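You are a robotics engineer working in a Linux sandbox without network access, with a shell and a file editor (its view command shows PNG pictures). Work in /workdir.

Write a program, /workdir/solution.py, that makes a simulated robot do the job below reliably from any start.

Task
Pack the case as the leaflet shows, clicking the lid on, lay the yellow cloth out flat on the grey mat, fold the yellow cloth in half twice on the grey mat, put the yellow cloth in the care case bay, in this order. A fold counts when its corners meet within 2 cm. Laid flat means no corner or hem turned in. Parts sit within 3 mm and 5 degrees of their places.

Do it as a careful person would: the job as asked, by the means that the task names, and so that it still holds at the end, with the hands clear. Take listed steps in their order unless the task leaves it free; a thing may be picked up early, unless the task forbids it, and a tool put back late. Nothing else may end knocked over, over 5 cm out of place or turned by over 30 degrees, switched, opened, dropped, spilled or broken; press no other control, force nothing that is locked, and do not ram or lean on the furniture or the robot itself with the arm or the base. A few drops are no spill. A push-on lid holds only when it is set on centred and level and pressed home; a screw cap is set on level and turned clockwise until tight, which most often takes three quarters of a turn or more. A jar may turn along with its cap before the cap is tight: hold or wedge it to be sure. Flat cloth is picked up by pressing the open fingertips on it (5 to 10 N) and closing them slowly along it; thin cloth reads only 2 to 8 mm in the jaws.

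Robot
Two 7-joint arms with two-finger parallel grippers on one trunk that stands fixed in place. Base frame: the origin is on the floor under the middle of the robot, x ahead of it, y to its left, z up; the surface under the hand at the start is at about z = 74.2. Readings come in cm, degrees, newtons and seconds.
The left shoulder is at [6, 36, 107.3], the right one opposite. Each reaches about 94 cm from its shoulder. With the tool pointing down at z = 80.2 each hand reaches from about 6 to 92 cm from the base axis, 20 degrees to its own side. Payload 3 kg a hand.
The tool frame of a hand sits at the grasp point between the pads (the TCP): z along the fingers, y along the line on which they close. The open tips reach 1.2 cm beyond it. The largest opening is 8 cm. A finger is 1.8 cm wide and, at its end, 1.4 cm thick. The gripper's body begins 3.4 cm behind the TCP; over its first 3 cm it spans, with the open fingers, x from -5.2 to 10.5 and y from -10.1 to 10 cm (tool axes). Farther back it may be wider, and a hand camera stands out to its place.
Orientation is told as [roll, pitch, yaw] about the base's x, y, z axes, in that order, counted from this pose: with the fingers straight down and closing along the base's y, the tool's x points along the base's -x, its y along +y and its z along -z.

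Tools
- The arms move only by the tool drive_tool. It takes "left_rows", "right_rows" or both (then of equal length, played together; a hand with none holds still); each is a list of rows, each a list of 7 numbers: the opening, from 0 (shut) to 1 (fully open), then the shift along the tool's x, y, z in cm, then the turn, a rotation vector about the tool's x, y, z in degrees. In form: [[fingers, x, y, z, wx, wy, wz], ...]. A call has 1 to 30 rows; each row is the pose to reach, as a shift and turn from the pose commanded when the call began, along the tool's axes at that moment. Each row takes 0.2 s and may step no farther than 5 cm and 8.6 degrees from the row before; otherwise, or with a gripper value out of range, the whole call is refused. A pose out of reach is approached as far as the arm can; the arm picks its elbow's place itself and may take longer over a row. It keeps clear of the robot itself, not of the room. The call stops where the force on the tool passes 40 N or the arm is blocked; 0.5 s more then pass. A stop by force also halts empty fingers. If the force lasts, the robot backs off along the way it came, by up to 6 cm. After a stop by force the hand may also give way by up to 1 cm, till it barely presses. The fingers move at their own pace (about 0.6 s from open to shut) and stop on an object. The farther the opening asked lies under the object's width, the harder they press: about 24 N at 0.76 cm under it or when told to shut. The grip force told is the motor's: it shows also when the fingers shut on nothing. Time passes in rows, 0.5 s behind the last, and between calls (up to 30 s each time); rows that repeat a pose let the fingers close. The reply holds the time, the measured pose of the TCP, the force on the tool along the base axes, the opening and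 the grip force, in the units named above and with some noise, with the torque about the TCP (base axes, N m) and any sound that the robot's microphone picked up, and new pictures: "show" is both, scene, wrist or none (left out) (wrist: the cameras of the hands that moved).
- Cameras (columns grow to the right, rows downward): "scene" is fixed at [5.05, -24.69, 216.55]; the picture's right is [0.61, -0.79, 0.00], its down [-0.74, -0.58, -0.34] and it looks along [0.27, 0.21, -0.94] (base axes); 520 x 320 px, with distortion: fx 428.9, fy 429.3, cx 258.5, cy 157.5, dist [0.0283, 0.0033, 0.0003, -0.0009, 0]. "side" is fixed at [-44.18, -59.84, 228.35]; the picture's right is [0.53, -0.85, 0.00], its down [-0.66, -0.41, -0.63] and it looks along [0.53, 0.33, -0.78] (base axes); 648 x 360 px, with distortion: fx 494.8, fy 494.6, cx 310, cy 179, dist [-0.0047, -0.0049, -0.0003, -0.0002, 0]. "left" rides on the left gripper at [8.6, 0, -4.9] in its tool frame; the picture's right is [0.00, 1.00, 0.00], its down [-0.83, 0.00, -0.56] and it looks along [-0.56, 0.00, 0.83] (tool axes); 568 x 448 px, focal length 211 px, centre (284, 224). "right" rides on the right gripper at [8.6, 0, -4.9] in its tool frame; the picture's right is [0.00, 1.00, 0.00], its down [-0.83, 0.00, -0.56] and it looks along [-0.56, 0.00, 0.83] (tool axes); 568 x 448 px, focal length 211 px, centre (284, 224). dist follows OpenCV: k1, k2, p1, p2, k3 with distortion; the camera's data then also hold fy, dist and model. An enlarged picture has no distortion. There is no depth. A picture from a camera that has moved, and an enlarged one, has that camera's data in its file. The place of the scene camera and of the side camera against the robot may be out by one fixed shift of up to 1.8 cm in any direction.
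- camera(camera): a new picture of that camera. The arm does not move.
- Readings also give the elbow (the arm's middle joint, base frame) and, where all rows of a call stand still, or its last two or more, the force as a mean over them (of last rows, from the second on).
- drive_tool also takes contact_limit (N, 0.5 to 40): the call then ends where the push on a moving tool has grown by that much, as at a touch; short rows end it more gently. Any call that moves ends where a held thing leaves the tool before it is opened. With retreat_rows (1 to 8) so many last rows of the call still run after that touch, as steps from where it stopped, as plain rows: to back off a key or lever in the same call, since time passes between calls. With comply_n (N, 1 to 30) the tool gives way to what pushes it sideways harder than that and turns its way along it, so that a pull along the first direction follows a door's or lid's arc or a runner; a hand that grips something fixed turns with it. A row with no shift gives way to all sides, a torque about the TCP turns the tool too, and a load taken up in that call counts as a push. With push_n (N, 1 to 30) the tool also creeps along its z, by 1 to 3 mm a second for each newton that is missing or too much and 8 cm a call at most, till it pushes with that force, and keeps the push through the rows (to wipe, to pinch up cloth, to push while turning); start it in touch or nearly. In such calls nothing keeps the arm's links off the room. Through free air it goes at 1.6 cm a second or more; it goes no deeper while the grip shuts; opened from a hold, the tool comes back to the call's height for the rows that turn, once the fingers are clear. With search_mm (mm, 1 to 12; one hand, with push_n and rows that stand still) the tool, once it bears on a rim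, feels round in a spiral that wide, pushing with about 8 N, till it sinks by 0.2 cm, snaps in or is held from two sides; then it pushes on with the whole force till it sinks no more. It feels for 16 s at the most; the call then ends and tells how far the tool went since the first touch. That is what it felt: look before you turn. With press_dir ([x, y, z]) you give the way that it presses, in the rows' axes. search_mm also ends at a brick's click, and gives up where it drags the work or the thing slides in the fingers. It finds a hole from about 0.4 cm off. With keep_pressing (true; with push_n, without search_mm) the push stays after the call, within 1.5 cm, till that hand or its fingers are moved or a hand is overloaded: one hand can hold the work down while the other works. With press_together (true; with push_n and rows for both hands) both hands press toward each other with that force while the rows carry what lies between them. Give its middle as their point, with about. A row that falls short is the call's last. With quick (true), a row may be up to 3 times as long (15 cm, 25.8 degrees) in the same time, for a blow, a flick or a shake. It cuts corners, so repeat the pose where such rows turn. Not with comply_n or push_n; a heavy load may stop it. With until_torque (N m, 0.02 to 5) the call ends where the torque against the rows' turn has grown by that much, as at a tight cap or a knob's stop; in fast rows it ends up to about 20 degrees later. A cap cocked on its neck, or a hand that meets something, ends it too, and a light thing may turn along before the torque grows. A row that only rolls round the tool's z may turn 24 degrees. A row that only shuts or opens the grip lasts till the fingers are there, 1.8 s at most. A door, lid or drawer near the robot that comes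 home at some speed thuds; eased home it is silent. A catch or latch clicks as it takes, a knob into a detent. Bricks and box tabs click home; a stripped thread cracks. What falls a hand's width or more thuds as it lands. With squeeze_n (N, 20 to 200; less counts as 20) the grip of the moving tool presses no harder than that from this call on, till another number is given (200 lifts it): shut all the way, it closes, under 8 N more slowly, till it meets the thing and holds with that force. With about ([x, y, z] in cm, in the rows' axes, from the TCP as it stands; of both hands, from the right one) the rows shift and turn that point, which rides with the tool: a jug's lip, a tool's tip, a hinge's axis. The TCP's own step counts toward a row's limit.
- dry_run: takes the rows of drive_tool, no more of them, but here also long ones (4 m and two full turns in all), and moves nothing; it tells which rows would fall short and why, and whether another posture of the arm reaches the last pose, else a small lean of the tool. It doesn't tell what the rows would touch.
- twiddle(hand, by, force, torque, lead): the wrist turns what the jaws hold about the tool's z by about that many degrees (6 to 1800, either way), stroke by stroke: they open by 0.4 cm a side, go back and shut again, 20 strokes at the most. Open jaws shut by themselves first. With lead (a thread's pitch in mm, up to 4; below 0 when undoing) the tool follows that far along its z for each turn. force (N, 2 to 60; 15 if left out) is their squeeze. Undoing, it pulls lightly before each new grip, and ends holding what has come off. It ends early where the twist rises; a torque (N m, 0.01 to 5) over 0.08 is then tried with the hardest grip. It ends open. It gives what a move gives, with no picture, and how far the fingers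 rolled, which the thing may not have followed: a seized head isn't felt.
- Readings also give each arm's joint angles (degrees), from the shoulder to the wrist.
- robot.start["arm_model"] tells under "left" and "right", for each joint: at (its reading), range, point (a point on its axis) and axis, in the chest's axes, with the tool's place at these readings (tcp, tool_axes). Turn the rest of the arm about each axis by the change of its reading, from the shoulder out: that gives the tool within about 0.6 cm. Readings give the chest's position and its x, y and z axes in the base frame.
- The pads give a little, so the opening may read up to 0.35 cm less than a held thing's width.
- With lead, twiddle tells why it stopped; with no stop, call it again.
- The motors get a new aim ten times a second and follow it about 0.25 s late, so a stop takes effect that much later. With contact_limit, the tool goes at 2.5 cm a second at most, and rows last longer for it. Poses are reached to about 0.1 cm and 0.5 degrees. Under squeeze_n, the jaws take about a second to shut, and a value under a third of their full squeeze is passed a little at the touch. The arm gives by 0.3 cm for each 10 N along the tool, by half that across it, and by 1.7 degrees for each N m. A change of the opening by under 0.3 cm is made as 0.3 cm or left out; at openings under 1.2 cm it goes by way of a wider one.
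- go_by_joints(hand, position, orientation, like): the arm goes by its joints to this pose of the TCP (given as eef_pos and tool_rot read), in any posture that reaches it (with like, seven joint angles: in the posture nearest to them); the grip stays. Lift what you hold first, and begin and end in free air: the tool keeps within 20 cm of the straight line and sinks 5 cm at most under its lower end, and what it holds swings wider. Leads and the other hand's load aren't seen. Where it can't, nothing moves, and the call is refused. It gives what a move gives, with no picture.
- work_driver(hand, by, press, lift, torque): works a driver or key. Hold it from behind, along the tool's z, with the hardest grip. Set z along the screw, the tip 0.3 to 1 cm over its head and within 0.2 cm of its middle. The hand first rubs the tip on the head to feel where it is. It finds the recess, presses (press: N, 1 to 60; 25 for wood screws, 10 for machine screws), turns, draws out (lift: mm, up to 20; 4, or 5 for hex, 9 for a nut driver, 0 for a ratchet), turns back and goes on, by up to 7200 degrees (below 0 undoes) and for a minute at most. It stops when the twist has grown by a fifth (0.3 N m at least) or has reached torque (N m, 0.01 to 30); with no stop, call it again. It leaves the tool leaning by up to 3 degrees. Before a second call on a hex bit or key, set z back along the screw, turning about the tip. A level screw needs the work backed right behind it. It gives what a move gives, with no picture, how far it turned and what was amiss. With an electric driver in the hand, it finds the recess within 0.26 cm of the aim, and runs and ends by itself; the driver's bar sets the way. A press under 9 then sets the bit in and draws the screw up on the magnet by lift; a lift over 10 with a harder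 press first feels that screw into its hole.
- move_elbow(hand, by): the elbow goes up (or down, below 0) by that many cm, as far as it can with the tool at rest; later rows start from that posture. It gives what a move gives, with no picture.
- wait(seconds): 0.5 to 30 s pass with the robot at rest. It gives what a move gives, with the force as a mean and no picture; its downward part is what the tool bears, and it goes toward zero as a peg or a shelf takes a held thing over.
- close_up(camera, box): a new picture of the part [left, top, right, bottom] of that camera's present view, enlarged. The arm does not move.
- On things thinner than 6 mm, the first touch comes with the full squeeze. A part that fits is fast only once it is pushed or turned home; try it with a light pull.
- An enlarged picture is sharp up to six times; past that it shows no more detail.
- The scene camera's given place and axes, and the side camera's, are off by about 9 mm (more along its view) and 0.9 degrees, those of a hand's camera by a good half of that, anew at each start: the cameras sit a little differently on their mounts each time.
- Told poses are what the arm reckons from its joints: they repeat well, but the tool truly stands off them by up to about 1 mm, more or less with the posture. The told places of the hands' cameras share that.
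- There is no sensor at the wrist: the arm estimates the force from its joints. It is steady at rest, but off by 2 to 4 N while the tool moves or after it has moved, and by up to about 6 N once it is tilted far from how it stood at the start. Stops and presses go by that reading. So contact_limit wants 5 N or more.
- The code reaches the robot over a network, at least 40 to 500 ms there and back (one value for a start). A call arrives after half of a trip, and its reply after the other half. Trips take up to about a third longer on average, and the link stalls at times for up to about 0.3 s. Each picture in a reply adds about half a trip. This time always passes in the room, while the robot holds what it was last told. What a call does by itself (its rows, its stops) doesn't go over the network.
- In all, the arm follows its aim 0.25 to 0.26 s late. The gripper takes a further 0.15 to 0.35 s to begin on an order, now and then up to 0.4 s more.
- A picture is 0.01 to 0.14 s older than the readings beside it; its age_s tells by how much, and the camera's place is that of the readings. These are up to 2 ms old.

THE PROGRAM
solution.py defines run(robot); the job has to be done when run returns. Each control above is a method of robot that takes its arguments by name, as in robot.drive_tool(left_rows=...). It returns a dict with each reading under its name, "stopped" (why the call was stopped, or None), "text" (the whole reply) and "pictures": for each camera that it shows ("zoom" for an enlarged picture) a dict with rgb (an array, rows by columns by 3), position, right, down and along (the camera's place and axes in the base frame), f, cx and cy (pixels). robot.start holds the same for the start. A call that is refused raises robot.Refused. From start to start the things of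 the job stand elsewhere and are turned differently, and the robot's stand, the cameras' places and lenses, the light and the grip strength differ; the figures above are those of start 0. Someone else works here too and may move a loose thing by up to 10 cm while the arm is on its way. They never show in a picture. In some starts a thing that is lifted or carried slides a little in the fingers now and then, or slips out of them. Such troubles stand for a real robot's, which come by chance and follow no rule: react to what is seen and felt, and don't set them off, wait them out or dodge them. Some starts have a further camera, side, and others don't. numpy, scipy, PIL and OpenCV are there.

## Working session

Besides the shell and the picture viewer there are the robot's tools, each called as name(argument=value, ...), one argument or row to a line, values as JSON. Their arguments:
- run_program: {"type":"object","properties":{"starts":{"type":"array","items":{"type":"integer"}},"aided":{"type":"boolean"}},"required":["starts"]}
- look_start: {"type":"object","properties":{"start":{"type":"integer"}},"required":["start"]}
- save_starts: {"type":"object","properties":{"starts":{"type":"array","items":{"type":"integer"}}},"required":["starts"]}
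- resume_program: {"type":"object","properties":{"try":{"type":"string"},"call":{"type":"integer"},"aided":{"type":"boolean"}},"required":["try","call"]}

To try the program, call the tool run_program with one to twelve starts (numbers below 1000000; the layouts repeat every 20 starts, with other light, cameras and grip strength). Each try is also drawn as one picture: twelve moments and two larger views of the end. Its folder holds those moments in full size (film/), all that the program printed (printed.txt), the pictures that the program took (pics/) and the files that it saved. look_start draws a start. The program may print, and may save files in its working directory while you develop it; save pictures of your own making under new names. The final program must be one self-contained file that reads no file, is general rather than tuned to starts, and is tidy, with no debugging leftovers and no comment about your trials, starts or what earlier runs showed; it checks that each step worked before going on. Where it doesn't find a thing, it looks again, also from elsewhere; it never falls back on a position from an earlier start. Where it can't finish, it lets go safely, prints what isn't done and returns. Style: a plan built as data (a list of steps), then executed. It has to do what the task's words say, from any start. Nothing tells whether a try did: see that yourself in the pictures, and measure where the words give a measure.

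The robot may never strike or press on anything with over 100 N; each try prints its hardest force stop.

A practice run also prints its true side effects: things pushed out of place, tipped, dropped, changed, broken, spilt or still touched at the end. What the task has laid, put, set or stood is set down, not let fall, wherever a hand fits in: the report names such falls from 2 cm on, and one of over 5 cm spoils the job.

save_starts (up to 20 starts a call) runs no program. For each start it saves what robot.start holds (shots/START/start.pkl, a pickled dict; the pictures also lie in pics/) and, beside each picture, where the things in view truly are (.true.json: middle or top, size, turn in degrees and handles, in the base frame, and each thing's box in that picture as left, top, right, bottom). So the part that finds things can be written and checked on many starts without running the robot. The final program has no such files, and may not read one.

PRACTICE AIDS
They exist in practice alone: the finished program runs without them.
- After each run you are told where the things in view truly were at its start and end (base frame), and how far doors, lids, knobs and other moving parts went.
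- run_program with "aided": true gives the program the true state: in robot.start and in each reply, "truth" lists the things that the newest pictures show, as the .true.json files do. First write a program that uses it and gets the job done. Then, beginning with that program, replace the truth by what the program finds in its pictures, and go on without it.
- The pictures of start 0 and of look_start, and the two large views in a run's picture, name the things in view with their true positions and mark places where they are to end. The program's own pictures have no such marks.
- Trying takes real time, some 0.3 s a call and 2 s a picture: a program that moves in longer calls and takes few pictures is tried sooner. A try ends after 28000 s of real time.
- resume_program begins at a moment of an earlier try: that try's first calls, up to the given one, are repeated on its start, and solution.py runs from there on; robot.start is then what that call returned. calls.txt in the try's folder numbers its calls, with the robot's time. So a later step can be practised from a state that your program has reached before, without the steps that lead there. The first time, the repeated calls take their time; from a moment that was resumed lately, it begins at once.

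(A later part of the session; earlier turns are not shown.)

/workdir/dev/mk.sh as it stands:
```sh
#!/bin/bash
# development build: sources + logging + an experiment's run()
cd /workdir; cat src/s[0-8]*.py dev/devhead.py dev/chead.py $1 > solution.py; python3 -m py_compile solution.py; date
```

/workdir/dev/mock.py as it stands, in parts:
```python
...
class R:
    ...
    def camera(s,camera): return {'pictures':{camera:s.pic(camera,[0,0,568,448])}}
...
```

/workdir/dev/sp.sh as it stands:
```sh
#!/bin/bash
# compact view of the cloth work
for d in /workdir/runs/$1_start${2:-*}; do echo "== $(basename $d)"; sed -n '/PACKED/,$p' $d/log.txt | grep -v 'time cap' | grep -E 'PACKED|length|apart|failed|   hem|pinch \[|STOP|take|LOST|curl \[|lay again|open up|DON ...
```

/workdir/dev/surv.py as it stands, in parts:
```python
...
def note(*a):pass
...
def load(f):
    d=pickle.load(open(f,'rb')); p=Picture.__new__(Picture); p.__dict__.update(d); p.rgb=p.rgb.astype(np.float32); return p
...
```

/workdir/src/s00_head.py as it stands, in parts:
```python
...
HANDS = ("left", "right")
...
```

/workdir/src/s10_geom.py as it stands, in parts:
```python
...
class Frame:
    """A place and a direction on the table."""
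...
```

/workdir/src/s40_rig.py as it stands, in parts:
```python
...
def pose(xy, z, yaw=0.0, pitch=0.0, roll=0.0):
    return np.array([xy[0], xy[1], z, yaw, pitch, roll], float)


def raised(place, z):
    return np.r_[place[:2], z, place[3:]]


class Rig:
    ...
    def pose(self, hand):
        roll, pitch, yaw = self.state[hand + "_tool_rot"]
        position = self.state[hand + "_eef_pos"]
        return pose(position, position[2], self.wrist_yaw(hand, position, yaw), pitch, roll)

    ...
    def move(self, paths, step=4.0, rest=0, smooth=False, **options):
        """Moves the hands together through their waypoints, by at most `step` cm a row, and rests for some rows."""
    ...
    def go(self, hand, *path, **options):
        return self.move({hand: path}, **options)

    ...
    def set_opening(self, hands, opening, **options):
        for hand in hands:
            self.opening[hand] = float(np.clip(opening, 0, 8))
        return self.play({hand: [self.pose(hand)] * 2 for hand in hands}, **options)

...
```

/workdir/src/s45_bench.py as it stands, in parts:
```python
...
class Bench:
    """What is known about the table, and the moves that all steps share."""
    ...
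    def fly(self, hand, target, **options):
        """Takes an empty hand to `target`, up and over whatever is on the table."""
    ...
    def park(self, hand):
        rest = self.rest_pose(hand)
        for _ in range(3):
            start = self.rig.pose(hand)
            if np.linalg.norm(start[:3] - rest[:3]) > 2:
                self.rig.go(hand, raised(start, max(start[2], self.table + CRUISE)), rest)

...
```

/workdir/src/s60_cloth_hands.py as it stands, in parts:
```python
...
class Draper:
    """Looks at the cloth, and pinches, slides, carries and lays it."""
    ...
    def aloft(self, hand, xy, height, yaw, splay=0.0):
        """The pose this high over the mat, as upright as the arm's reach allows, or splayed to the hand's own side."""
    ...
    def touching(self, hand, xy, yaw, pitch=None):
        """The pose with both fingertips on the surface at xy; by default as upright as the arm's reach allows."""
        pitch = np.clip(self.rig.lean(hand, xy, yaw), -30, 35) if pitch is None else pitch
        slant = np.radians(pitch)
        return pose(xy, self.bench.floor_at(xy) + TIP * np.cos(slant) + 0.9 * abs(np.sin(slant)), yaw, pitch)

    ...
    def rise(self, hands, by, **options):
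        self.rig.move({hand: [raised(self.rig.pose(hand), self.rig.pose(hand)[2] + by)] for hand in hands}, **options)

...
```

```bash
cd /workdir; dev/sp.sh 083; for s in 22 30 45 24; do echo == $s; grep -n -E 'STOP|pinch|bared|line|press' runs/083_start$s/log.txt | tail -32 | cut -c1-260; done
```

```text
== 083_start21
 PACKED@339|S0.25|OPEN|L-90 c2 0.0=0.0|L-90 c2 0.3=0.22|len 32.0|R90 c0 5.6|STOPheld=0.22|apart 22.25|R90 c3 0.2=0.24|S0.93|S0.97|S0.97|S0.99|c0.2|c0.36|c0.44|c1.56|S0.98|c0.3|c0.23|c0.29|c0.56|S1.0|c0.28|c0.51|c0.45|c0.3|AGAIN -1 1 0.63T|L-90 c2 0.2=0.11|R90 c3 1.4=0.0|lost77|R90 c3 1.4=0.19|S0.31|OPEN|L-135 c2 3.9=0.19|len 34.2|R90 c0 5.5=1.27|apart 21.62|R90 c3 3.0=0.24|S0.94|S0.95|S0.99|c0.3|c0.51|c0.62|c2.12|S0.98|c0.23|c0.82|c0.4|c1.16|S0.98|S0.99|c0.22|c0.73|c0.61|c1.6|S0.97|S0.99|c0.3|c1.01|c0.42|c1.98|S0.98|AGAIN 88 -1 1.59T|L-90 c0 0.2=0.16|R90 c3 3.2=0.24|STOP other arm|STOP other arm|STOP other arm|STOP other arm|STOP other arm|STOP other arm|STOP other arm|STOP other arm|STOP other arm|STOP other arm|STOP other arm|STOP other arm|STOP other arm|STOP other arm|STOP other arm|STOP other arm|STOP other arm|STOP other arm|STOP other arm|STOP other arm|STOP other arm|STOP other arm|STOP other arm|STOP other arm|
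== 083_start22
 PACKED@315|S0.21|OPEN|L-90 c3 0.2=0.19|len 31.87|R90 c1 5.7=0.22|apart 23.77|R90 c2 0.2=0.0|R135 c2 1.4=0.19|S0.93|S0.99|S1.01|c0.51|c0.42|c0.48|c0.25|DONE@548 FLAT=0.22 R 0.22|excess 0.45 0.28 0.98|DONE@593 in half=0.47 R 0.0=0.47 R 0.22|excess 0.8 0.4 0.95|excess 0.78 0.18 0.94|DONE@747 in half again|excess 0.76 0.22 0.94|STOPheld=0.0|excess 1.32 2.19 0.84|TROUBLE@779 in the bay the corners of do not meet|S0.26|OPEN|L-90 c1 13.7=0.22|len 24.15|L-90 c2 0.1=0.19|len 31.22|R90 c1 6.1=0.25|apart 25.39|R90 c2 0.3=0.0|R135 c2 0.8=0.19|
== 083_start23
 PACKED@352|S0.21|OPEN|L-90 c2 0.2=0.0|L-90 c2 2.6=0.0|L-135 c2 2.9=0.17|len 25.39|L-90 c0 0.2=0.0|L-90 c0 0.6=0.0|L-135 c0 0.6=0.17|len 32.39|R90 c1 4.2=0.22|apart 24.36|R90 c1 1.7=0.17|S0.66|AGAIN 83 -1 1.44F|L90 c2 0.3=0.07|L90 c2 0.5=0.22|R90 c1 2.7=0.2|S0.96|S0.99|S1.0|c0.3|c0.31|c0.28|c0.35|DONE@757 FLAT=0.2 R 0.2|excess 0.96 0.13 0.97|DONE@803 in half=0.1 R 0.32|lost92|TROUBLE@867 in half again slipped out of the fingers|S0.22|OPEN|L-90 c2 13.7|STOPheld=0.31|len 13.36|L-90 c0 1.3|STOPheld=0.22|len 25.46|L-90 c2 13.1=0.26|len 25.1|L-90 c0 0.2=0.27|len 25.43|L-90 c1 2.8=1.28|FAIL|
== 083_start24
 PACKED@316|S0.24|OPEN|L-90 c2 0.3=0.0|L-90 c2 1.6=0.0|L-135 c2 1.9=0.07|L-180 c2 3.6=0.3|len 19.01|L-90 c0 0.8=0.16|len 34.36|R90 c2 5.7=0.16|apart 24.79|R90 c1 0.2=0.23|S0.9|S0.97|S1.0|c0.27|c0.35|c0.47|c1.25|S0.99|c0.39|c0.33|c0.36|c0.22|S1.01|c0.09|c0.24|c0.49|c0.68|DONE@714 FLAT=0.21 R 0.21|excess 0.5 0.2 0.99|DONE@759 in half=0.53 R 0.16|excess 0.53 0.29 0.96|excess 0.27 0.43 0.96|DONE@853 in half again|excess 0.34 0.39 0.96=0.37|excess 0.19 0.37 0.96|DONE@902 in the bay|
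== 083_start26
 PACKED@446|S0.29|OPEN|L-90 c2 0.4=0.19|len 33.46|R90 c0 5.3=0.19|apart 25.92|R90 c1 0.2=0.22|S0.77|AGAIN -14 -1 1.2F|L90 c3 0.3=0.26|R-90 c0 0.4=0.07|R-90 c0 0.2=0.0|R135 c0 0.3=0.2|S0.96|S0.99|S0.99|c0.72|c0.35|c0.76|c1.41|STOP 40 N|STOP 40 N|S0.99|c0.78|c0.28|c0.94|c1.52|S0.98|S0.99|c0.51|c0.38|c0.76|c1.21|S0.98|S1.0|c0.34|c0.34|c0.89|c0.75|DONE@972 FLAT=0.22 R 0.26|excess 0.26 0.1 0.99|DONE@1020 in half=0.42 R 0.32|excess 0.29 0.24 0.99|excess 0.3 0.2 0.99|DONE@1121 in half again|excess 0.39 0.18 0.98=0.46|excess 0.33 0.42 0.98|DONE@1174 in the bay|
== 083_start28
 PACKED@309|S0.2|OPEN|L-90 c2 0.3=0.0|CLOTH LOST L 66.18 15.06 76.|L-90 c2 1.3=0.0|L-135 c2 2.0=0.18|len 23.75|L-90 c0 0.1=0.18|len 29.99|R90 c2 2.6=0.31|apart 21.9|R90 c1 0.3=0.21|S0.96|AGAIN -0 -1 0.77F|L90 c3 0.2=0.21|R-90 c2 0.8=0.0|R-90 c2 0.9|STOP 40 N=0.0|R135 c2 1.0|STOPheld=0.18|S0.97|S0.98|S1.0|c0.37|c0.47|c0.42|c0.72|S1.0|c0.49|c0.39|c0.28|c0.83|S0.99|c0.54|c0.36|c0.28|c0.8|AGAIN 0 -1 0.74T|L-90 c3 0.1=0.21|R90 c2 1.2=0.0|CLOTH LOST R 34.78 -25.32 76.4|R90 c2 1.3=0.0|R135 c2 1.3|STOP 40 N=0.0|R-180 c2 1.7=0.39|S0.53|OPEN|L-90 c1 0.1=0.21|len 30.23|R90 c3 8.5=0.47|apart 24.87|R90 c0 0.4=0.0|R135 c0 0.8=0.21|
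== 083_start30
 PACKED@379|S0.26|OPEN|L-90 c2 0.4=0.0|L-90 c2 1.3=0.18|len 32.79|R90 c0 5.5=0.18|apart 22.9|R90 c3 0.3|STOP other arm|press: not there|R135 c3 0.3|STOP other arm|press: not there|R-180 c3 0.3|STOP other arm|press: not there|FAIL|STOP other arm|STOP other arm|STOP other arm|S0.53|AGAIN 52 1 1.54F|L-90 c2 0.6=0.22|R90 c3 1.5=0.18|S0.95|S0.99|S1.0|c0.12|c0.33|c0.88|c1.01|DONE@647 FLAT=0.22 R 0.22|excess 0.51 0.33 0.98|DONE@698 in half=0.48 R 0.33|excess 0.56 0.4 0.98|excess 0.32 1.04 0.95|DONE@799 in half again|excess 0.4 1.02 0.95|STOPheld=0.18|excess 0.11 2.6 0.9|TROUBLE@848 in the bay the corners of do not meet|S0.27|OPEN|L-135 c0 12.9|STOP 40 N=0.0|lost78|L-180 c0 13.7|STOP 40 N=0.0|lost79|FAIL|S0.27|OPEN|L-90 c1 17.6=0.22|len 14.69|L-90 c3 0.2=0.22|len 28.79|R90 c1 6.2=0.22|STOP other arm|STOP other arm|STOP other arm|apart 23.56|R90 c0 0.5=0.0|R135 c0 0.8=0.22|
== 083_start31
 PACKED@387|S0.26|OPEN|L90 c3 0.1=0.24|len 28.64|L-90 c1 0.2=0.24|len 32.92|R90 c3 5.6=0.22|apart 24.74|R90 c2 0.2=0.0|R135 c2 0.6=0.24|S0.91|AGAIN 4 -1 0.73F|L90 c0 0.4=0.0|L90 c0 1.4=0.0|L45 c0 1.5=0.24|R-90 c3 4.0=0.17|S0.91|S0.98|S0.99|c0.57|c0.11|c0.53|c0.67|DONE@793 FLAT=0.2 R 0.2|STOP other arm|STOP other arm|STOP other arm|excess 0.74 0.25 0.97|DONE@841 in half|STOP 40 N=0.24 R 0.0=0.36 R 0.0|TROUBLE@982 in half again the strip could not be pinched|S0.47|AGAIN 99 1 1.92F|L90 c0 0.3=0.26|R90 c2 0.2=0.24|STOP other arm|STOP other arm|STOP other arm|STOP other arm|STOP other arm|STOP other arm|STOP other arm|STOP other arm|STOP other arm|STOP other arm|STOP other arm|STOP other arm|STOP other arm|STOP other arm|STOP other arm|STOP other arm|STOP other arm|STOP other arm|STOP other arm|STOP other arm|STOP other arm|STOP other arm|STOP other arm|STOP other arm|STOP other arm|STOP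 other arm|STOP other arm|STOP other arm|S0.25|OPEN|L-90 c0 6.4=0.26|len 23.25|L-90 c2 0.3=0.32|len 23.34|L-90 c3 6.3=0.26|len 25.48|L-90 c2 2.0|STOPheld=0.19|len 25.87|L-90 c0 0.6=0.15|FAIL|
== 083_start34
 PACKED@409|S0.27|OPEN|L-90 c2 0.3=0.0|L-90 c2 1.8=0.0|L-135 c2 1.4=0.16|len 24.68|L-90 c0 0.3=0.0|L-90 c0 1.4|STOPheld=0.2|len 36.91|R90 c3 5.4=0.2|apart 26.22|R90 c2 0.4=0.2|S0.84|S0.89|S0.98|c0.78|c0.71|c0.38|c0.36|S0.99|c0.75|c0.72|c0.18|c0.1|DONE@793 FLAT=0.23 R 0.2|STOP other arm|excess 0.45 0.13 0.98|DONE@840 in half=0.31 R 0.2|excess 0.37 0.24 0.98|excess 0.43 0.32 0.97|DONE@952 in half again|excess 0.39 0.4 0.97=0.43|excess 0.3 0.4 0.99|DONE@1004 in the bay|
== 083_start37
 PACKED@348|S0.31|OPEN|L-90 c2 0.2=0.0|L-90 c2 0.6=0.19|len 32.18|R90 c0 5.7=0.0|R90 c0 5.9=0.0|R135 c0 6.1|STOP 40 N=0.0|R-180 c0 6.0=0.21|apart 22.43|R90 c3 0.2=0.21|S0.93|AGAIN -3 -1 0.53F|L90 c1 0.4=0.25|R-90 c0 0.8=0.11|S0.34|OPEN|L-90 c2 0.2=0.0|L-90 c2 2.5=0.0|L-135 c2 4.2=0.19|len 25.94|L-90 c0 0.8=0.34|len 31.38|R90 c2 5.8=0.19|apart 23.18|R90 c3 0.3=0.23|S0.85|AGAIN -8 -1 0.63F|L90 c1 0.4=0.23|R-90 c2 0.9=1.01|S0.92|S0.98|S0.99|c0.57|c0.59|c0.45|c0.21|S1.0|c0.61|c0.66|c0.22|c0.24|S1.0|c0.62|c0.6|c0.29|c0.27|AGAIN -3 1 0.78T|L-90 c0 0.4=0.0|L-90 c0 0.6=0.19|R90 c3 2.4=0.21|
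== 083_start45
 PACKED@392|S0.3|OPEN|L-90 c2 0.4=0.0|L-90 c2 2.4=0.0|L-135 c2 2.4=0.0|L-180 c2 4.0=0.2|len 25.52|L-90 c0 0.2=0.0|L-90 c0 0.4=0.23|len 30.5|R90 c2 5.5=0.16|apart 16.79|FAIL|S0.36|OPEN|L-90 c1 0.9=0.2|len 32.92|R90 c3 5.5=0.23|apart 24.36|R90 c2 0.3|STOPheld=0.0|R135 c2 0.5=0.2|S0.88|S0.93|S0.99|c0.41|c1.12|c0.36|c0.77|S0.96|S0.99|c0.47|c0.63|c0.4|c0.71|DONE@970 FLAT|STOP other arm|press: not there|TROUBLE@980 in half could not be pinched|S0.99|S1.0|S1.0|c0.54|c0.62|c0.22|c0.58|DONE@1059 FLAT|STOP other arm|press: not there|TROUBLE@1069 in half could not be pinched|STOP other arm|STOP other arm|STOP other arm|S0.98|S1.01|S1.0|c0.43|c0.51|c0.49|c0.73|DONE@1143 FLAT=0.23 R 0.23|STOP other arm|excess 0.7 0.19 0.98|DONE@1197 in half=0.23 R 0.0=0.27 R 0.2|excess 1.78 0.56 0.91|excess 1.78 0.64 0.91|DONE@1385 in half again|excess 1.75 0.62 0.91|STOPheld=0.2|excess 3.45 2.54 0.8|TROUBLE@1437 in the bay the corners of do not meet|
== 083_start58
 PACKED@355|S0.29|OPEN|L-90 c2 0.2=0.18|len 32.94|R90 c0 5.2=0.18|apart 23.73|R90 c3 0.2=0.22|S0.94|S0.98|S0.98|c0.36|c0.97|c1.06|c0.61|S0.96|S1.0|c0.25|c0.59|c0.79|c0.6|S0.99|c0.21|c0.59|c1.06|c0.67|S0.96|AGAIN -1 -1 0.47F|L90 c1 0.4=0.22|R-90 c0 1.7=0.14|S0.95|S0.98|S0.99|c0.19|c0.55|c0.61|c0.51|DONE@841 FLAT|STOP other arm|press: not there|TROUBLE@851 in half could not be pinched|S0.99|S1.0|S0.99|c0.11|c0.59|c0.93|c0.57|DONE@923 FLAT|STOP other arm|press: not there|TROUBLE@933 in half could not be pinched|S0.99|S1.0|S0.99|c0.1|c0.23|c0.88|c0.5|DONE@1008 FLAT|STOP other arm|press: not there|TROUBLE@1018 in half could not be pinched|S0.99|S1.0|S0.99|c0.21|c0.5|c0.99|c0.63|DONE@1089 FLAT|STOP other arm|press: not there|TROUBLE@1100 in half could not be pinched|S0.99|S1.0|S0.99|c0.21|c0.48|c0.85|c0.57|DONE@1174 FLAT|STOP other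 arm|press: not there|TROUBLE@1184 in half could not be pinched|S0.99|S1.0|S0.99|c0.14|c0.47|c0.94|c0.6|DONE@1259 FLAT|STOP other arm|press: not there|TROUBLE@1270 in half could not be pinched|S0.99|S1.0|S0.99|c0.11|c0.43|c0.84|c0.51|DONE@1344 FLAT|STOP other arm|press: not there|TROUBLE@1355 in half could not be pinched|
== 22
166: 612.0 1189       line 6.8 0.78
167: 612.0 1189    bared 1.33 0.78 [[36.4,1.3,0.4],[36.7,1.7,0.1],[66.0,1.7,0.1],[65.3,1.2,0.8]] 0.52 1.1 {01:0.6,23:1.1}
169: 633.7 1224 press ('l', array([ 50.84,   1.47, -89.27, -28.  ]), array([ 0.03, -0.16,  0.15]), np.float64(5.1)) ('r', array([ 50.5 , -12.43,  91.11, -15.  ]), array([0.03, 0.04, 0.14]), np.float64(5.0))
170: 641.7 1262 pinch [('left', 0.47), ('right', 0.0)]
171: 641.7 1262    pinched [[38.3,2.2,0.4],[39.0,2.6,0.1],[63.6,2.9,0.1],[63.4,2.3,0.8]] 0.48 2.6 {01:0.9,23:0.9}
174: 658.5 1295       line 7.15 0.38
175: 658.5 1295    bared 0.00 0.38 [[37.0,1.7,0.6],[37.8,2.1,0.1],[64.9,2.2,0.1],[64.8,1.6,0.8]] 0.49 1.4 {01:1.0,23:0.9}
176: 663.9 1303 press ('l', array([ 50.88,  -1.37, -89.27,   0.  ]), array([-0.01,  0.02,  0.22]), np.float64(4.2))
178: 668.6 1313       line 6.54 1.2
179: 668.6 1313    bared 1.07 1.20 [[37.2,1.4,0.6],[37.7,2.1,0.1],[64.9,2.2,0.1],[64.8,1.2,0.8]] 0.5 1.5 {01:1.0,23:1.2}
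181: 690.1 1332 press ('l', array([ 50.85,   1.31, -89.27, -28.  ]), array([ 0.04, -0.21,  0.16]), np.float64(3.9)) ('r', array([ 50.5 , -12.35,  91.11, -15.  ]), array([0.06, 0.1 , 0.18]), np.float64(3.9))
182: 700.3 1356 pinch [('left', 0.47), ('right', 0.22)]
183: 700.3 1356    pinched [[38.2,0.5,0.4],[38.6,1.4,0.1],[63.5,1.4,0.1],[63.6,0.1,0.7]] 0.42 3.2 {01:1.0,23:1.4}
204: 765.6 1497 press ('r', array([59.58, -3.78, 93.04,  0.  ]), array([ 0.04, -0.04,  0.23]), np.float64(4.9))
205: 768.7 1512     STOP close stopped in row 9 (right hand): the held thing left the tool; the commanded pose is now the measured one
206: 772.8 1524 pinch [('right', 0.0)]
207: 772.8 1524    pinched [[48.8,4.4,0.7],[44.7,1.3,0.2],[44.8,1.8,0.2],[46.0,1.9,0.1]] 0.27 2.3 {01:5.2,02:4.8,12:0.5,03:3.8,13:1.4,23:1.2}
219: 798.7 1568 press ('l', array([  47.53,  -10.41, -218.61,   -0.  ]), array([0.03, 0.02, 0.34]), np.float64(3.8))
220: 806.0 1606 pinch [('left', 0.22)]
221: 806.0 1606    pinched [[45.7,1.8,1.1],[43.9,0.3,0.1],[44.7,1.7,0.3],[46.0,1.9,0.1]] 0.25 2.9 {01:2.5,02:1.3,12:1.6,03:1.0,13:2.6,23:1.3}
230: 857.8 1760 press ('l', array([  45.52,    0.96, -154.87,   -0.  ]), array([ 0.02, -0.04,  0.24]), np.float64(2.4))
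231: 865.8 1788 pinch [('left', 0.19)]
232: 865.8 1788    pinched [[59.4,17.1,0.1],[56.7,20.8,-0.1],[46.7,-1.7,0.5],[43.3,-0.1,0.7]] 0.41 3.1 {01:4.6,23:3.8}
240: 912.0 1927 press ('r', array([47.77, -4.56, -6.16,  0.  ]), array([-0.01,  0.01,  0.13]), np.float64(3.8))
241: 919.3 1954 pinch [('right', 0.25)]
242: 919.3 1954    pinched [[44.3,16.3,-0.1],[43.7,-7.2,0.1],[56.9,4.9,0.8],[52.3,22.6,2.4]] 0.58 4.7 {}
249: 950.6 2063 press ('r', array([50.59, -3.34, 79.42,  0.  ]), array([ 0.05, -0.05,  0.14]), np.float64(5.0))
250: 958.8 2084 pinch [('right', 0.0)]
251: 958.8 2084    pinched [[50.4,2.9,0.1],[30.0,-13.9,0.1],[54.3,-4.2,0.1],[38.5,14.4,1.7]] 0.51 3.1 {}
254: 968.2 2103 press ('r', array([ 50.59,  -3.34, 124.42,   0.  ]), array([0.04, 0.01, 0.13]), np.float64(5.0))
255: 976.2 2127 pinch [('right', 0.19)]
256: 976.2 2127    pinched [[50.4,2.9,0.1],[31.4,-14.5,-0.1],[53.9,-4.3,0.1],[38.5,14.4,1.7]] 0.49 3.1 {}
== 30
199: 750.6 1345 pinch [('left', 0.48), ('right', 0.33)]
200: 750.6 1345    pinched [[42.8,11.4,0.1],[43.2,10.3,1.0],[68.3,11.0,0.7],[68.3,11.6,0.9]] 0.46 3.1 {01:1.5,23:0.6}
221: 816.0 1500 press ('r', array([62.98,  5.95, 89.11,  0.  ]), array([-0.02,  0.04,  0.13]), np.float64(2.8))
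222: 818.3 1510     STOP close stopped in row 8 (right hand): the held thing left the tool; the commanded pose is now the measured one
223: 822.5 1525 pinch [('right', 0.18)]
224: 822.5 1525    pinched [[48.4,12.5,0.7],[50.6,11.6,1.4],[49.3,13.5,0.1],[48.7,12.8,0.1]] 0.24 3.2 {01:2.5,02:1.5,12:2.6,03:0.7,13:2.6,23:0.9}
239: 860.9 1658     STOP stopped in row 4 (left hand): the force on the tool passed its limit at 40 N (the readings are from after the  None
240: 863.9 1664 press ('l', array([ 42.62, -23.17,  22.94,   0.  ]), array([ 0.11, -0.04,  2.72]), np.float64(4.1))
241: 870.9 1680 pinch [('left', 0.0)]
242: 870.9 1680    pinched [[53.5,-21.4,3.5],[56.0,-23.9,1.6],[55.0,-21.4,2.1],[54.4,-21.4,3.3]] 0.27 3.5 {01:4.0,02:2.1,12:2.7,03:0.9,13:3.4,23:1.3}
245: 877.8 1689     STOP stopped in row 4 (left hand): the force on the tool passed its limit at 40 N (the readings are from after the  None
246: 880.9 1704 press ('l', array([ 42.99, -23.32, -22.06,   0.  ]), array([ 0.02, -0.1 ,  2.74]), np.float64(0.2))
247: 888.0 1726 pinch [('left', 0.0)]
248: 888.0 1726    pinched [[53.1,-22.2,3.5],[55.7,-24.6,1.6],[54.6,-22.1,2.1],[54.1,-22.1,3.3]] 0.28 3.5 {01:4.0,02:2.1,12:2.8,03:1.0,13:3.4,23:1.3}
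256: 914.4 1759 press ('l', array([  46.87,  -37.03, -210.05,   25.63]), array([ 0.19, -0.19,  0.16]), np.float64(5.2))
257: 921.8 1793 pinch [('left', 0.22)]
258: 921.8 1793    pinched [[51.3,-22.6,0.8],[54.0,-26.2,1.5],[53.0,-22.7,0.5],[52.6,-22.2,0.5]] 0.24 3.6 {01:4.6,02:1.7,12:3.8,03:1.4,13:4.4,23:0.6}
268: 980.5 2005 press ('l', array([  50.65,   20.54, -169.04,   -0.  ]), array([ 0.16, -0.01,  0.31]), np.float64(3.6))
269: 990.1 2036 pinch [('left', 0.22)]
270: 990.1 2036    pinched [[61.0,22.0,0.0],[53.6,21.3,3.5],[48.2,20.5,0.3],[51.2,20.6,0.2]] 0.25 4.7 {13:4.1,23:3.0}
277:1027.2 2156 press ('r', array([ 46.61,   9.28, -20.61,   0.  ]), array([0.09, 0.05, 0.07]), np.float64(4.7))
278:1035.3 2183 pinch [('right', 0.22)]
279:1035.3 2183    pinched [[62.2,19.5,0.1],[51.4,4.7,0.1],[45.0,14.5,0.2],[49.3,32.3,1.9]] 0.49 4.5 {}
282:1054.4 2246     STOP right hand out of reach, approached as far as the arm can row 4 (row 4: the arm would meet the other arm; short by 2.0 cm and 0.0 degrees)
283:1057.5 2254     STOP right hand out of reach, approached as far as the arm can row 2 (row 2: the arm would meet the other arm; short by 0.4 cm and 0.0 degrees)
285:1058.4 2257     STOP right hand out of reach, approached as far as the arm can row 1 (row 1: the arm would meet the other arm; short by 3.3 cm and 0.0 degrees)
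290:1075.3 2305 press ('r', array([ 60.94,  15.03, 115.46,   0.  ]), array([-0.03,  0.06,  0.1 ]), np.float64(3.7))
291:1085.2 2334 pinch [('right', 0.0)]
292:1085.2 2334    pinched [[64.3,16.7,0.1],[50.1,-4.9,0.1],[44.7,2.2,0.3],[40.2,22.2,1.3]] 0.72 3.5 {}
295:1095.0 2359 press ('r', array([ 60.94,  15.03, 160.46,  -0.  ]), array([-0.04, -0.01,  0.13]), np.float64(3.8))
296:1103.5 2384 pinch [('right', 0.22)]
297:1103.5 2384    pinched [[64.1,15.9,0.1],[50.3,-4.8,0.1],[44.7,2.2,0.3],[40.2,22.2,1.3]] 0.71 3.5 {}
== 45
265:1087.8 2170 press ('l', array([73.51, 10.09,  0.  ,  0.  ]), array([-0.06,  0.  ,  0.14]), np.float64(4.1)) ('r', array([ 73.8 , -14.99,   0.  ,   0.  ]), array([ 0.05, -0.04,  0.14]), np.float64(4.8))
269:1111.4 2203 press ('l', array([51.24, 10.15,  0.  ,  0.  ]), array([-0.02,  0.  ,  0.14]), np.float64(3.2)) ('r', array([ 51.43, -15.11,   0.  ,   0.  ]), array([-0.01, -0.01,  0.15]), np.float64(2.0))
285:1159.1 2264 press ('l', array([44.65, -2.66, -0.03,  0.  ]), array([0.02, 0.01, 0.11]), np.float64(5.9)) ('r', array([71.45, -3.08, -0.  ,  0.  ]), array([0.02, 0.07, 0.14]), np.float64(4.4))
286:1170.0 2305 pinch [('left', 0.23), ('right', 0.23)]
287:1170.0 2305    pinched [[43.5,9.9,0.9],[73.0,9.7,0.1],[73.0,-15.4,0.1],[43.5,-15.3,0.1]] 0.89 2.6 {}
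291:1189.7 2373     STOP left hand out of reach, approached as far as the arm can row 3 (row 3: the arm would meet the other arm; short by 0.4 cm and 0.0 degrees)
299:1207.5 2394       line 1.23 2.46
300:1207.5 2394    bared 0.00 0.00 [[46.2,6.6,0.9],[75.7,6.7,0.1],[76.3,6.0,0.3],[46.6,6.4,0.5]] 0.53 1.7 {12:0.9,03:0.6}
301:1213.8 2407 press ('l', array([ 60.56,   4.28, -90.52,   0.  ]), array([-0.01, -0.  ,  0.21]), np.float64(4.1))
303:1219.0 2420       line 7.44 0.47
304:1219.0 2420    bared 1.33 0.47 [[46.7,6.3,0.9],[75.5,6.2,0.1],[76.3,6.0,0.1],[46.7,6.3,0.7]] 0.51 0.9 {12:0.8,03:0.2}
305:1225.3 2434 press ('l', array([ 60.54,   3.28, -90.52,   0.  ]), array([-0.06, -0.05,  0.18]), np.float64(6.0))
307:1230.3 2445       line 6.69 0.65
308:1230.3 2445    bared 0.61 0.65 [[46.8,6.3,0.9],[75.4,6.2,0.1],[76.3,6.0,0.1],[46.7,6.3,0.8]] 0.51 1.0 {12:0.9,03:0.1}
310:1252.8 2468 press ('l', array([ 60.56,   6.06, -90.52, -28.  ]), array([ 0.03, -0.04,  0.12]), np.float64(2.7)) ('r', array([ 60.36,  -7.91,  90.81, -15.  ]), array([0.05, 0.02, 0.09]), np.float64(3.6))
311:1263.0 2506 pinch [('left', 0.23), ('right', 0.0)]
312:1263.0 2506    pinched [[47.9,7.7,1.1],[73.2,6.2,0.2],[73.5,6.5,0.1],[48.4,7.4,0.7]] 0.46 2.5 {12:0.4,03:0.7}
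315:1280.0 2536       line 3.03 0.64
316:1280.0 2536    bared 0.00 0.64 [[47.3,7.5,1.1],[74.3,5.6,0.2],[74.3,6.1,0.1],[48.3,7.5,0.5]] 0.47 2.1 {12:0.5,03:1.2}
317:1286.5 2547 press ('l', array([ 60.54,   3.2 , -90.52,   0.  ]), array([-0.02, -0.06,  0.22]), np.float64(4.5))
319:1291.7 2555       line 3.47 0.92
320:1291.7 2555    bared 0.81 0.92 [[47.4,7.5,1.1],[74.4,5.4,0.1],[74.3,6.1,0.1],[48.3,7.5,0.6]] 0.47 2.0 {12:0.7,03:1.0}
321:1299.4 2565 press ('l', array([ 60.53,   2.87, -90.52,   0.  ]), array([0.06, 0.08, 0.18]), np.float64(4.4))
323:1304.4 2572       line 3.86 1.26
324:1304.4 2572    bared 0.53 1.26 [[47.5,7.5,0.9],[74.5,5.0,0.1],[74.3,6.1,0.1],[48.3,7.5,0.5]] 0.48 2.1 {12:1.1,03:0.9}
326:1327.2 2591 press ('l', array([ 60.53,   5.92, -90.52, -28.  ]), array([-0.04, -0.15,  0.17]), np.float64(4.3)) ('r', array([ 60.48,  -7.27,  90.81, -15.  ]), array([0.09, 0.15, 0.12]), np.float64(4.0))
327:1336.1 2626 pinch [('left', 0.27), ('right', 0.2)]
328:1336.1 2626    pinched [[50.3,9.0,1.3],[71.8,4.6,0.1],[71.2,6.8,0.3],[50.2,8.8,0.6]] 0.41 3.6 {12:2.3,03:0.7}
349:1403.5 2771 press ('r', array([66.28,  0.03, 85.04,  0.  ]), array([-0.01, -0.01,  0.15]), np.float64(4.5))
350:1406.3 2782     STOP close stopped in row 9 (right hand): the held thing left the tool; the commanded pose is now the measured one
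351:1410.9 2798 pinch [('right', 0.2)]
352:1410.9 2798    pinched [[54.6,11.0,1.0],[56.5,5.5,0.1],[54.8,8.2,0.1],[53.6,10.6,0.7]] 0.25 3.5 {01:5.9,02:2.9,12:3.2,03:1.1,13:5.9,23:2.7}
== 24
114: 365.8  610 press ('l', array([  67.19,   14.69, -113.42,   -0.  ]), array([-0.04, -0.04,  0.3 ]), np.float64(3.8))
115: 373.9  646 pinch [('left', 0.07)]
116: 373.9  646    pinched [[56.6,31.1,-0.1],[57.4,20.2,-0.1],[73.8,14.2,-0.1],[56.5,9.0,-0.1]] 0.29 4.9 {}
119: 384.4  676 press ('l', array([  66.81,   14.54, -158.42,   -0.  ]), array([ 0.03, -0.03,  0.31]), np.float64(3.6))
120: 392.7  715 pinch [('left', 0.3)]
121: 392.7  715    pinched [[58.7,32.4,-0.1],[57.8,20.1,-0.1],[73.1,14.9,-0.1],[57.1,7.7,-0.1]] 0.27 4.2 {}
131: 450.6  882 press ('l', array([  40.02,    4.81, -217.01,   -0.  ]), array([ 0.  , -0.03,  0.2 ]), np.float64(3.6))
132: 458.2  915 pinch [('left', 0.16)]
133: 458.2  915    pinched [[39.6,5.0,3.6],[42.9,7.4,0.6],[54.0,23.4,0.0],[52.7,10.9,-0.1]] 0.27 5.4 {01:5.1}
140: 494.4 1038 press ('r', array([ 46.94,  -9.38, -24.44,   0.  ]), array([ 0.  , -0.03,  0.16]), np.float64(2.8))
141: 503.3 1072 pinch [('right', 0.16)]
142: 503.3 1072    pinched [[50.5,20.0,5.3],[50.0,4.2,0.1],[50.2,-14.8,1.7],[50.9,2.4,0.1]] 0.35 5.3 {13:2.0}
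149: 532.9 1176 press ('r', array([53.52, -2.29, 93.23,  0.  ]), array([0.03, 0.06, 0.12]), np.float64(3.7))
150: 542.0 1215 pinch [('right', 0.23)]
151: 542.0 1215    pinched [[36.5,12.2,4.8],[54.5,-2.3,0.1],[36.9,-21.2,0.1],[46.9,-7.5,0.1]] 0.59 4.8 {}
157: 580.4 1313 press ('l', array([44.95,  2.56,  0.  ,  0.  ]), array([-0.05, -0.03,  0.19]), np.float64(3.8)) ('r', array([ 40.02, -20.78,   0.  ,   1.21]), array([0.07, 0.01, 0.13]), np.float64(3.2))
161: 603.4 1339 press ('l', array([55.95,  5.24,  0.  ,  0.  ]), array([ 0.06, -0.  ,  0.3 ]), np.float64(3.3)) ('r', array([ 60.28, -18.9 ,   0.  ,   0.  ]), array([-0.04,  0.06,  0.14]), np.float64(3.1))
186: 686.2 1433 press ('l', array([42.01,  0.91,  0.  ,  0.  ]), array([0.03, 0.01, 0.1 ]), np.float64(7.1)) ('r', array([ 40.71, -23.54,   0.  ,   0.  ]), array([-0.03, -0.08,  0.13]), np.float64(23.4))
202: 727.3 1494 press ('l', array([ 37.67, -12.13,   1.33,   0.  ]), array([-0.05, -0.01,  0.11]), np.float64(3.3)) ('r', array([ 64.54, -11.42,   1.91,   0.  ]), array([ 0.05, -0.05,  0.15]), np.float64(4.0))
203: 736.5 1527 pinch [('left', 0.21), ('right', 0.21)]
204: 736.5 1527    pinched [[65.3,1.1,0.1],[66.4,-23.8,0.1],[36.6,-25.0,0.1],[36.3,-0.1,0.6]] 0.88 2.5 {}
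215: 768.7 1602       line 1.44 2.02
216: 768.7 1602    bared 0.00 0.00 [[65.5,-3.3,0.4],[65.7,-3.4,0.4],[36.0,-3.2,0.1],[36.5,-3.7,0.7]] 0.53 1.2 {01:0.2,23:0.9}
217: 773.8 1613 press ('l', array([ 50.66,  -5.38, -89.63,   0.  ]), array([-0.09, -0.01,  0.2 ]), np.float64(3.8))
219: 778.2 1624       line 6.22 1.01
220: 778.2 1624    bared 1.33 1.01 [[65.2,-3.7,0.7],[65.7,-3.4,0.8],[36.0,-3.2,0.1],[37.0,-4.3,0.7]] 0.54 1.2 {01:0.6,23:1.6}
222: 799.4 1652 press ('l', array([ 50.65,  -3.22, -89.63, -28.  ]), array([ 0.04, -0.08,  0.12]), np.float64(2.1)) ('r', array([ 50.41, -17.43,  89.98, -15.  ]), array([0.  , 0.1 , 0.12]), np.float64(2.2))
223: 808.7 1694 pinch [('left', 0.53), ('right', 0.16)]
224: 808.7 1694    pinched [[63.3,-4.4,0.7],[63.7,-3.7,0.8],[38.2,-3.0,0.1],[38.1,-4.7,0.7]] 0.45 2.6 {01:0.8,23:1.8}
245: 869.4 1842 press ('r', array([57.84, -7.59, 90.66,  0.  ]), array([ 0.01, -0.03,  0.2 ]), np.float64(6.0))
246: 876.1 1873 pinch [('right', 0.37)]
247: 876.1 1873    pinched [[44.3,-1.5,0.1],[43.8,-2.0,0.1],[43.6,-2.1,0.1],[43.8,-3.1,1.0]] 0.23 3.1 {01:0.7,02:0.9,12:0.2,03:1.9,13:1.4,23:1.4}
```

```bash
cd /workdir; grep -B6 -A2 'not there' runs/083_start58/log.txt | head -30 | cut -c1-260; grep -B5 -A1 'not there' runs/083_start45/log.txt | head -20 | cut -c1-260; grep -B3 -A1 'not there' runs/083_start30/log.txt | head -20 | cut -c1-260; grep -A8 'lay again 8' runs/083_start21/log.txt | cut -c1-260;  grep -m8 'other arm' runs/083_start21/log.txt | cut -c1-260; grep -A14 'lay again 9' runs/083_start31/log.txt | cut -c1-260; tail -5 runs/083_start58/calls.txt | cut -c1-300
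```

```text
 841.1 1579 curl [48.24 12.88] [ 0.13 -0.57] 0.51 true 1 0.6
 841.1 1579 flat? 858.79 [28.98 28.5  28.47 28.71] [0.22 0.33 0.64 0.6 ] [0.24 0.65 0.77 0.24] 17.54
 841.1 1579 DONE lay the cloth out flat on the mat
 841.1 1579 STATE [[49.2,-16.9,0.1],[48.4,12.3,0.5],[77.3,13.7,0.1],[78.5,-15.1,0.5]] 1.0 0.6 {}
 841.1 1579 FLAT size
 851.6 1591     STOP left hand out of reach, approached as far as the arm can row 2 (row 2: the arm would meet the other arm; short by 1.1 cm and 0.0 degrees)
 851.6 1591 press: not there
 851.6 1591 TROUBLE fold the cloth in half the cloth could not be pinched
 858.5 1600    look 64 right
--
 923.1 1695 curl [51.98 13.11] [-0.05 -0.48] 0.57 true 1 0.6
 923.1 1695 flat? 853.97 [29.15 28.8  28.28 28.42] [0.19 0.54 0.8  0.52] [0.26 0.52 0.79 0.27] 16.15
 923.1 1695 DONE lay the cloth out flat on the mat
 923.1 1695 STATE [[50.9,-16.3,0.1],[52.1,12.5,0.5],[80.8,12.4,0.1],[80.3,-16.8,0.5]] 1.0 0.6 {}
 923.1 1695 FLAT size
 933.0 1706     STOP stopped in row 2 (left hand): the arm was blocked (arm near the other arm); the commanded pose is now the meas None
 933.0 1706 press: not there
 933.0 1706 TROUBLE fold the cloth in half the cloth could not be pinched
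 940.0 1714    look 71 right
--
1008.5 1812 curl [51.81 12.73] [ 0.03 -0.41] 0.5 true 1 0.5
1008.5 1812 flat? 856.36 [29.19 28.98 28.28 28.4 ] [0.21 0.54 0.67 0.57] [0.22 0.48 0.73 0.23] 15.84
1008.5 1812 DONE lay the cloth out flat on the mat
1008.5 1812 STATE [[51.0,-16.6,0.1],[51.9,12.2,0.5],[80.7,12.3,0.1],[80.4,-17.0,0.6]] 1.0 0.6 {}
1008.5 1812 FLAT size
1018.4 1820     STOP stopped in row 2 (left hand): the arm was blocked (arm near the other arm); the commanded pose is now the meas None
1018.4 1820 press: not there
1018.4 1820 TROUBLE fold the cloth in half the cloth could not be pinched
1024.6 1826    look 78 right
--
 970.2 2036 flat? 857.37 [28.79 28.8  28.94 28.86] [0.4  0.38 0.52 0.36] [0.44 0.39 0.39 0.28] 15.28
 970.2 2036 DONE lay the cloth out flat on the mat
 970.2 2036 STATE [[46.2,11.5,0.6],[75.4,12.0,0.1],[76.0,-17.4,0.1],[46.6,-17.8,0.1]] 1.0 0.6 {}
 970.2 2036 FLAT size
 980.8 2045     STOP left hand out of reach, approached as far as the arm can row 2 (row 2: the arm would meet the other arm; short by 1.6 cm and 0.0 degrees)
 980.8 2045 press: not there
 980.8 2045 TROUBLE fold the cloth in half the cloth could not be pinched
--
1059.4 2140 flat? 864.37 [28.98 29.   29.03 28.96] [0.4  0.31 0.51 0.24] [0.4  0.45 0.25 0.22] 15.71
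1059.4 2140 DONE lay the cloth out flat on the mat
1059.4 2140 STATE [[46.2,12.0,0.6],[75.6,12.4,0.1],[76.1,-17.2,0.1],[46.6,-17.4,0.1]] 1.0 0.6 {}
1059.4 2140 FLAT size
1069.4 2148     STOP left hand out of reach, approached as far as the arm can row 2 (row 2: the arm would meet the other arm; short by 1.0 cm and 0.0 degrees)
1069.4 2148 press: not there
1069.4 2148 TROUBLE fold the cloth in half the cloth could not be pinched
 486.3  830    apart 22.9
 486.3  830    take right 90.0 true 3 0.3
 491.8  848     STOP right hand out of reach, approached as far as the arm can row 4 (row 4: the arm would meet the other arm; short by 3.0 cm and 0.0 degrees)
 491.8  848 press: not there
 491.8  848    take right 135.0 true 3 0.3
 496.5  863     STOP right hand out of reach, approached as far as the arm can row 4 (row 4: the arm would meet the other arm; short by 2.9 cm and 0.0 degrees)
 496.5  863 press: not there
 496.5  863    take right -180.0 true 3 0.3
 501.0  878     STOP right hand out of reach, approached as far as the arm can row 3 (row 3: the arm would meet the other arm; short by 1.0 cm and 0.0 degrees)
 501.0  878 press: not there
 501.0  878 step failed
1188.2 2361 lay again 88.33 -1 1.59 True
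1188.2 2361    take left -90.0 true 0 0.2
1206.7 2385 press ('l', array([  39.84,  -18.58, -226.67,   -0.  ]), array([-0.05,  0.01,  0.15]), np.float64(4.1))
1215.3 2410 pinch [('left', 0.16)]
1215.3 2410    pinched [[39.8,-18.7,0.7],[41.5,5.0,0.1],[67.3,6.7,0.1],[62.2,-18.2,0.2]] 0.94 2.0 {}
1215.3 2410    take right 90.0 true 3 3.2
1225.5 2437 press ('r', array([ 62.22, -19.23,  43.33,   0.  ]), array([0.03, 0.05, 0.13]), np.float64(3.4))
1233.3 2464 pinch [('right', 0.24)]
1233.3 2464    pinched [[39.9,-18.7,0.7],[41.4,4.8,0.1],[67.8,6.2,0.1],[62.5,-18.9,1.9]] 0.92 2.2 {}
1236.3 2473     STOP left hand out of reach, approached as far as the arm can row 4 (row 4: the arm would meet the other arm; short by 1.2 cm and 1.0 degrees)
1237.5 2476     STOP left hand out of reach, approached as far as the arm can row 2 (row 2: the arm would meet the other arm; short by 0.8 cm and 0.0 degrees)
1239.0 2481     STOP left hand out of reach, approached as far as the arm can row 4 (row 4: the arm would meet the other arm; short by 1.8 cm and 1.0 degrees)
1240.4 2485     STOP left hand out of reach, approached as far as the arm can row 3 (row 3: the arm would meet the other arm; short by 1.5 cm and 6.0 degrees)
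1241.4 2489     STOP left hand out of reach, approached as far as the arm can row 1 (row 1: the arm would meet the other arm; short by 0.4 cm and 1.0 degrees)
1242.4 2492     STOP left hand out of reach, approached as far as the arm can row 1 (row 1: the arm would meet the other arm; short by 0.4 cm and 2.0 degrees)
1246.1 2503     STOP stopped in row 7 (left hand): the arm was blocked (arm near the other arm); the commanded pose is now the meas None
1247.1 2506     STOP left hand out of reach, approached as far as the arm can row 1 (row 1: the arm would meet the other arm; short by 0.3 cm and 2.0 degrees)
 991.2 1846 lay again 99.95 1 1.92 False
 991.2 1846    take left 90.0 true 0 0.3
1006.3 1869 press ('l', array([  34.98,  -11.21, -125.05,    0.  ]), array([ 0.04, -0.08,  0.21]), np.float64(3.6))
1014.6 1899 pinch [('left', 0.26)]
1014.6 1899    pinched [[34.3,-11.2,0.1],[58.8,-6.8,0.2],[58.5,-5.2,0.4],[33.3,-10.0,0.1]] 0.46 2.2 {12:1.6,03:1.6}
1014.6 1899    take right 90.0 true 2 0.2
1027.5 1943 press ('r', array([ 56.98,  -7.35, 144.95,  -0.  ]), array([0.03, 0.05, 0.2 ]), np.float64(3.2))
1035.0 1974 pinch [('right', 0.24)]
1035.0 1974    pinched [[34.3,-11.2,0.1],[58.0,-8.0,0.8],[58.2,-5.6,0.6],[33.3,-10.0,0.1]] 0.46 2.1 {12:2.4,03:1.6}
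1038.5 1990     STOP left hand out of reach, approached as far as the arm can row 6 (row 6: the arm would meet the other arm; short by 0.3 cm and 0.0 degrees)
1039.6 1993     STOP left hand out of reach, approached as far as the arm can row 2 (row 2: the arm would meet the other arm; short by 0.6 cm and 0.0 degrees)
1040.7 1996     STOP left hand out of reach, approached as far as the arm can row 2 (row 2: the arm would meet the other arm; short by 0.6 cm and 0.0 degrees)
1042.9 2004     STOP left hand out of reach, approached as far as the arm can row 3 (row 3: the arm would meet the other arm; short by 1.7 cm and 3.0 degrees)
1043.8 2008     STOP left hand out of reach, approached as far as the arm can row 1 (row 1: the arm would meet the other arm; short by 0.5 cm and 1.0 degrees)
1044.8 2010     STOP left hand out of reach, approached as far as the arm can row 1 (row 1: the arm would meet the other arm; short by 0.5 cm and 1.0 degrees)
588 1349.0 s drive_tool
589 1353.9 s drive_tool
590 1355.8 s drive_tool
591 1359.7 s drive_tool
592 1364.0 s drive_tool
```

```bash
cd /workdir; python3 - <<'E'
import pickle,numpy as np
d=pickle.load(open('shots/0/start.pkl','rb'))
m=d['arm_model']
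for h in m:
    print(h)
    for k,v in m[h].items(): print('  ',k,v)
E
ls dev | tr '\n' ' '; ls runs/083_start22 | head -30 | tr '\n' ' '; ls runs/083_start22/film
```

```text
left
   at [-3.63, -8.59, -1.37, 131.0, -0.19, 57.5, -4.72]
   range [[-164.0, 164.0], [-99.0, 99.0], [-164.0, 164.0], [6.0, 174.0], [-164.0, 164.0], [-33.0, 179.0], [-209.0, 119.0]]
   point [[6.0, 36.0, 0.0], [6.0, 36.0, 0.0], [1.29, 35.7, 31.25], [9.42, 36.42, 32.48], [46.12, 39.57, 18.86], [46.12, 39.57, 18.86], [54.91, 40.31, 8.17]]
   axis [[0.0, 0.0, -1.0], [-0.0633, 0.998, 0.0], [0.149, 0.0095, -0.9888], [-0.087, 0.9962, -0.0036], [-0.8412, -0.0715, 0.536], [-0.0852, 0.9964, -0.0008], [-0.0016, 0.0006, 1.0]]
   slides [False, False, False, False, False, False, False]
   tcp [54.92, 40.31, -1.83]
   tool_axes [[-1.0, -0.0029, -0.0016], [-0.0029, 1.0, -0.0007], [0.0016, -0.0006, -1.0]]
right
   at [31.82, -0.99, 4.05, 128.2, 0.05, 52.78, 35.78]
   range [[-164.0, 164.0], [-99.0, 99.0], [-164.0, 164.0], [6.0, 174.0], [-164.0, 164.0], [-33.0, 179.0], [-209.0, 119.0]]
   point [[6.0, -36.0, 0.0], [6.0, -36.0, 0.0], [5.54, -36.29, 31.6], [12.22, -31.46, 31.74], [41.06, -10.63, 15.08], [41.06, -10.63, 15.08], [48.19, -5.48, 4.38]]
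   axis [[0.0, 0.0, 1.0], [-0.5273, 0.8497, 0.0], [-0.0147, -0.0091, 0.9999], [-0.5859, 0.8104, -0.0012], [0.6458, 0.466, -0.6048], [-0.5855, 0.8107, -0.0005], [0.0003, -0.0004, -1.0]]
   slides [False, False, False, False, False, False, False]
   tcp [48.2, -5.49, -5.62]
   tool_axes [[-1.0, -0.001, -0.0003], [-0.001, 1.0, -0.0004], [0.0003, -0.0004, -1.0]]
base0.py base1.py c1.py c2.py c3.py c4.py c5.py c6.py c7.py c8.py c9.py chead.py chead2.py chead_old.py devhead.py full.py lay.py lg.sh lib.py mk.sh mkfull.sh mock.py sheet.py show.sh sp.sh src_bak1 stow_corner.txt surv.py surv2.py surv3.py t_cal.py t_case.py t_col.py t_held.py t_hem.py t_holes.py t_holes2.py t_ly.py t_ly2.py t_ly3.py t_near.py t_parts.py t_side.py t_tin.py t_tin2.py t_v.py t_wax.py tmp.py tops.py util.py variant x_dbg.py x_lie.py x_pack.py bench.pkl calls.txt film film.png log.txt look001.pkl look002.pkl look003.pkl look004.pkl look005.pkl look006.pkl look007.pkl look008.pkl look009.pkl look010.pkl look011.pkl look012.pkl look013.pkl look014.pkl look015.pkl look016.pkl look017.pkl look018.pkl look019.pkl look020.pkl look021.pkl look022.pkl look023.pkl look024.pkl look025.pkl 00_0s.png
01_43s.png
02_91s.png
03_117s.png
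04_171s.png
05_241s.png
06_339s.png
07_465s.png
08_639s.png
09_752s.png
10_879s.png
11_1004s.png
```

```bash
cd /workdir; cat > dev/a1.py <<'E'
def run(robot):
    bench=Bench(robot); rig=bench.rig; dr=Draper(bench)
    t=robot.camera(camera='scene')['truth']; T={x['name']:x for x in t}
    m=np.array((T['grey mat'].get('top') or T['grey mat']['centre'])[:2]); bench.table=74.0; bench.mat=Frame(m,0.0); note('mat',m)
    for h in HANDS: bench.park(h)
    rig.set_opening(HANDS,0.)
    L,R=m+[-13.4,0.8],m+[13.4,0.8]
    def gap(P): return {h[0]:round(float(np.linalg.norm((rig.pose(h)-p)[:3])),1) for h,p in P.items()}
    for sl,pl in ((0,0),(0,20),(10,0),(20,0)):
        bench.park('right')
        p=dr.aloft('left',L,2.5,0.,sl); p[4]+=pl
        bench.fly('left',p)
        q=dr.touching('right',R,0.)+pose((0,0),1.)
        rig.go('right',dr.aloft('right',R+[0,-14],12,0.)); r=rig.go('right',raised(q,q[2]+3),q)
        note('PINCH',sl,pl,gap({'left':p,'right':q}),r and r[-40:],rig.state['left_elbow'],rig.state['right_elbow'])
    for sl,sr in ((20,20),(20,0),(10,10),(10,0),(0,0)):
        out=[]
        for y,hh in ((0.8,2.5),(7.3,10),(13,18.2),(11,14.7),(1.5,5.2),(-2.5,2.5)):
            P={'left':dr.aloft('left',[L[0],m[1]+y],hh,0.,sl),'right':dr.aloft('right',[R[0],m[1]+y],hh,0.,sr)}
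            r=rig.move({h:[p] for h,p in P.items()},step=2.5,smooth=True,rest=1); out.append((max(gap(P).values()),'S' if r else ''))
        note('DRAPE',sl,sr,out)
    dr.rise(HANDS,8.)
    for h in HANDS[::-1]: bench.park(h)
E
dev/mk.sh dev/a1.py
```

```text
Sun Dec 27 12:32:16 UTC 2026
```

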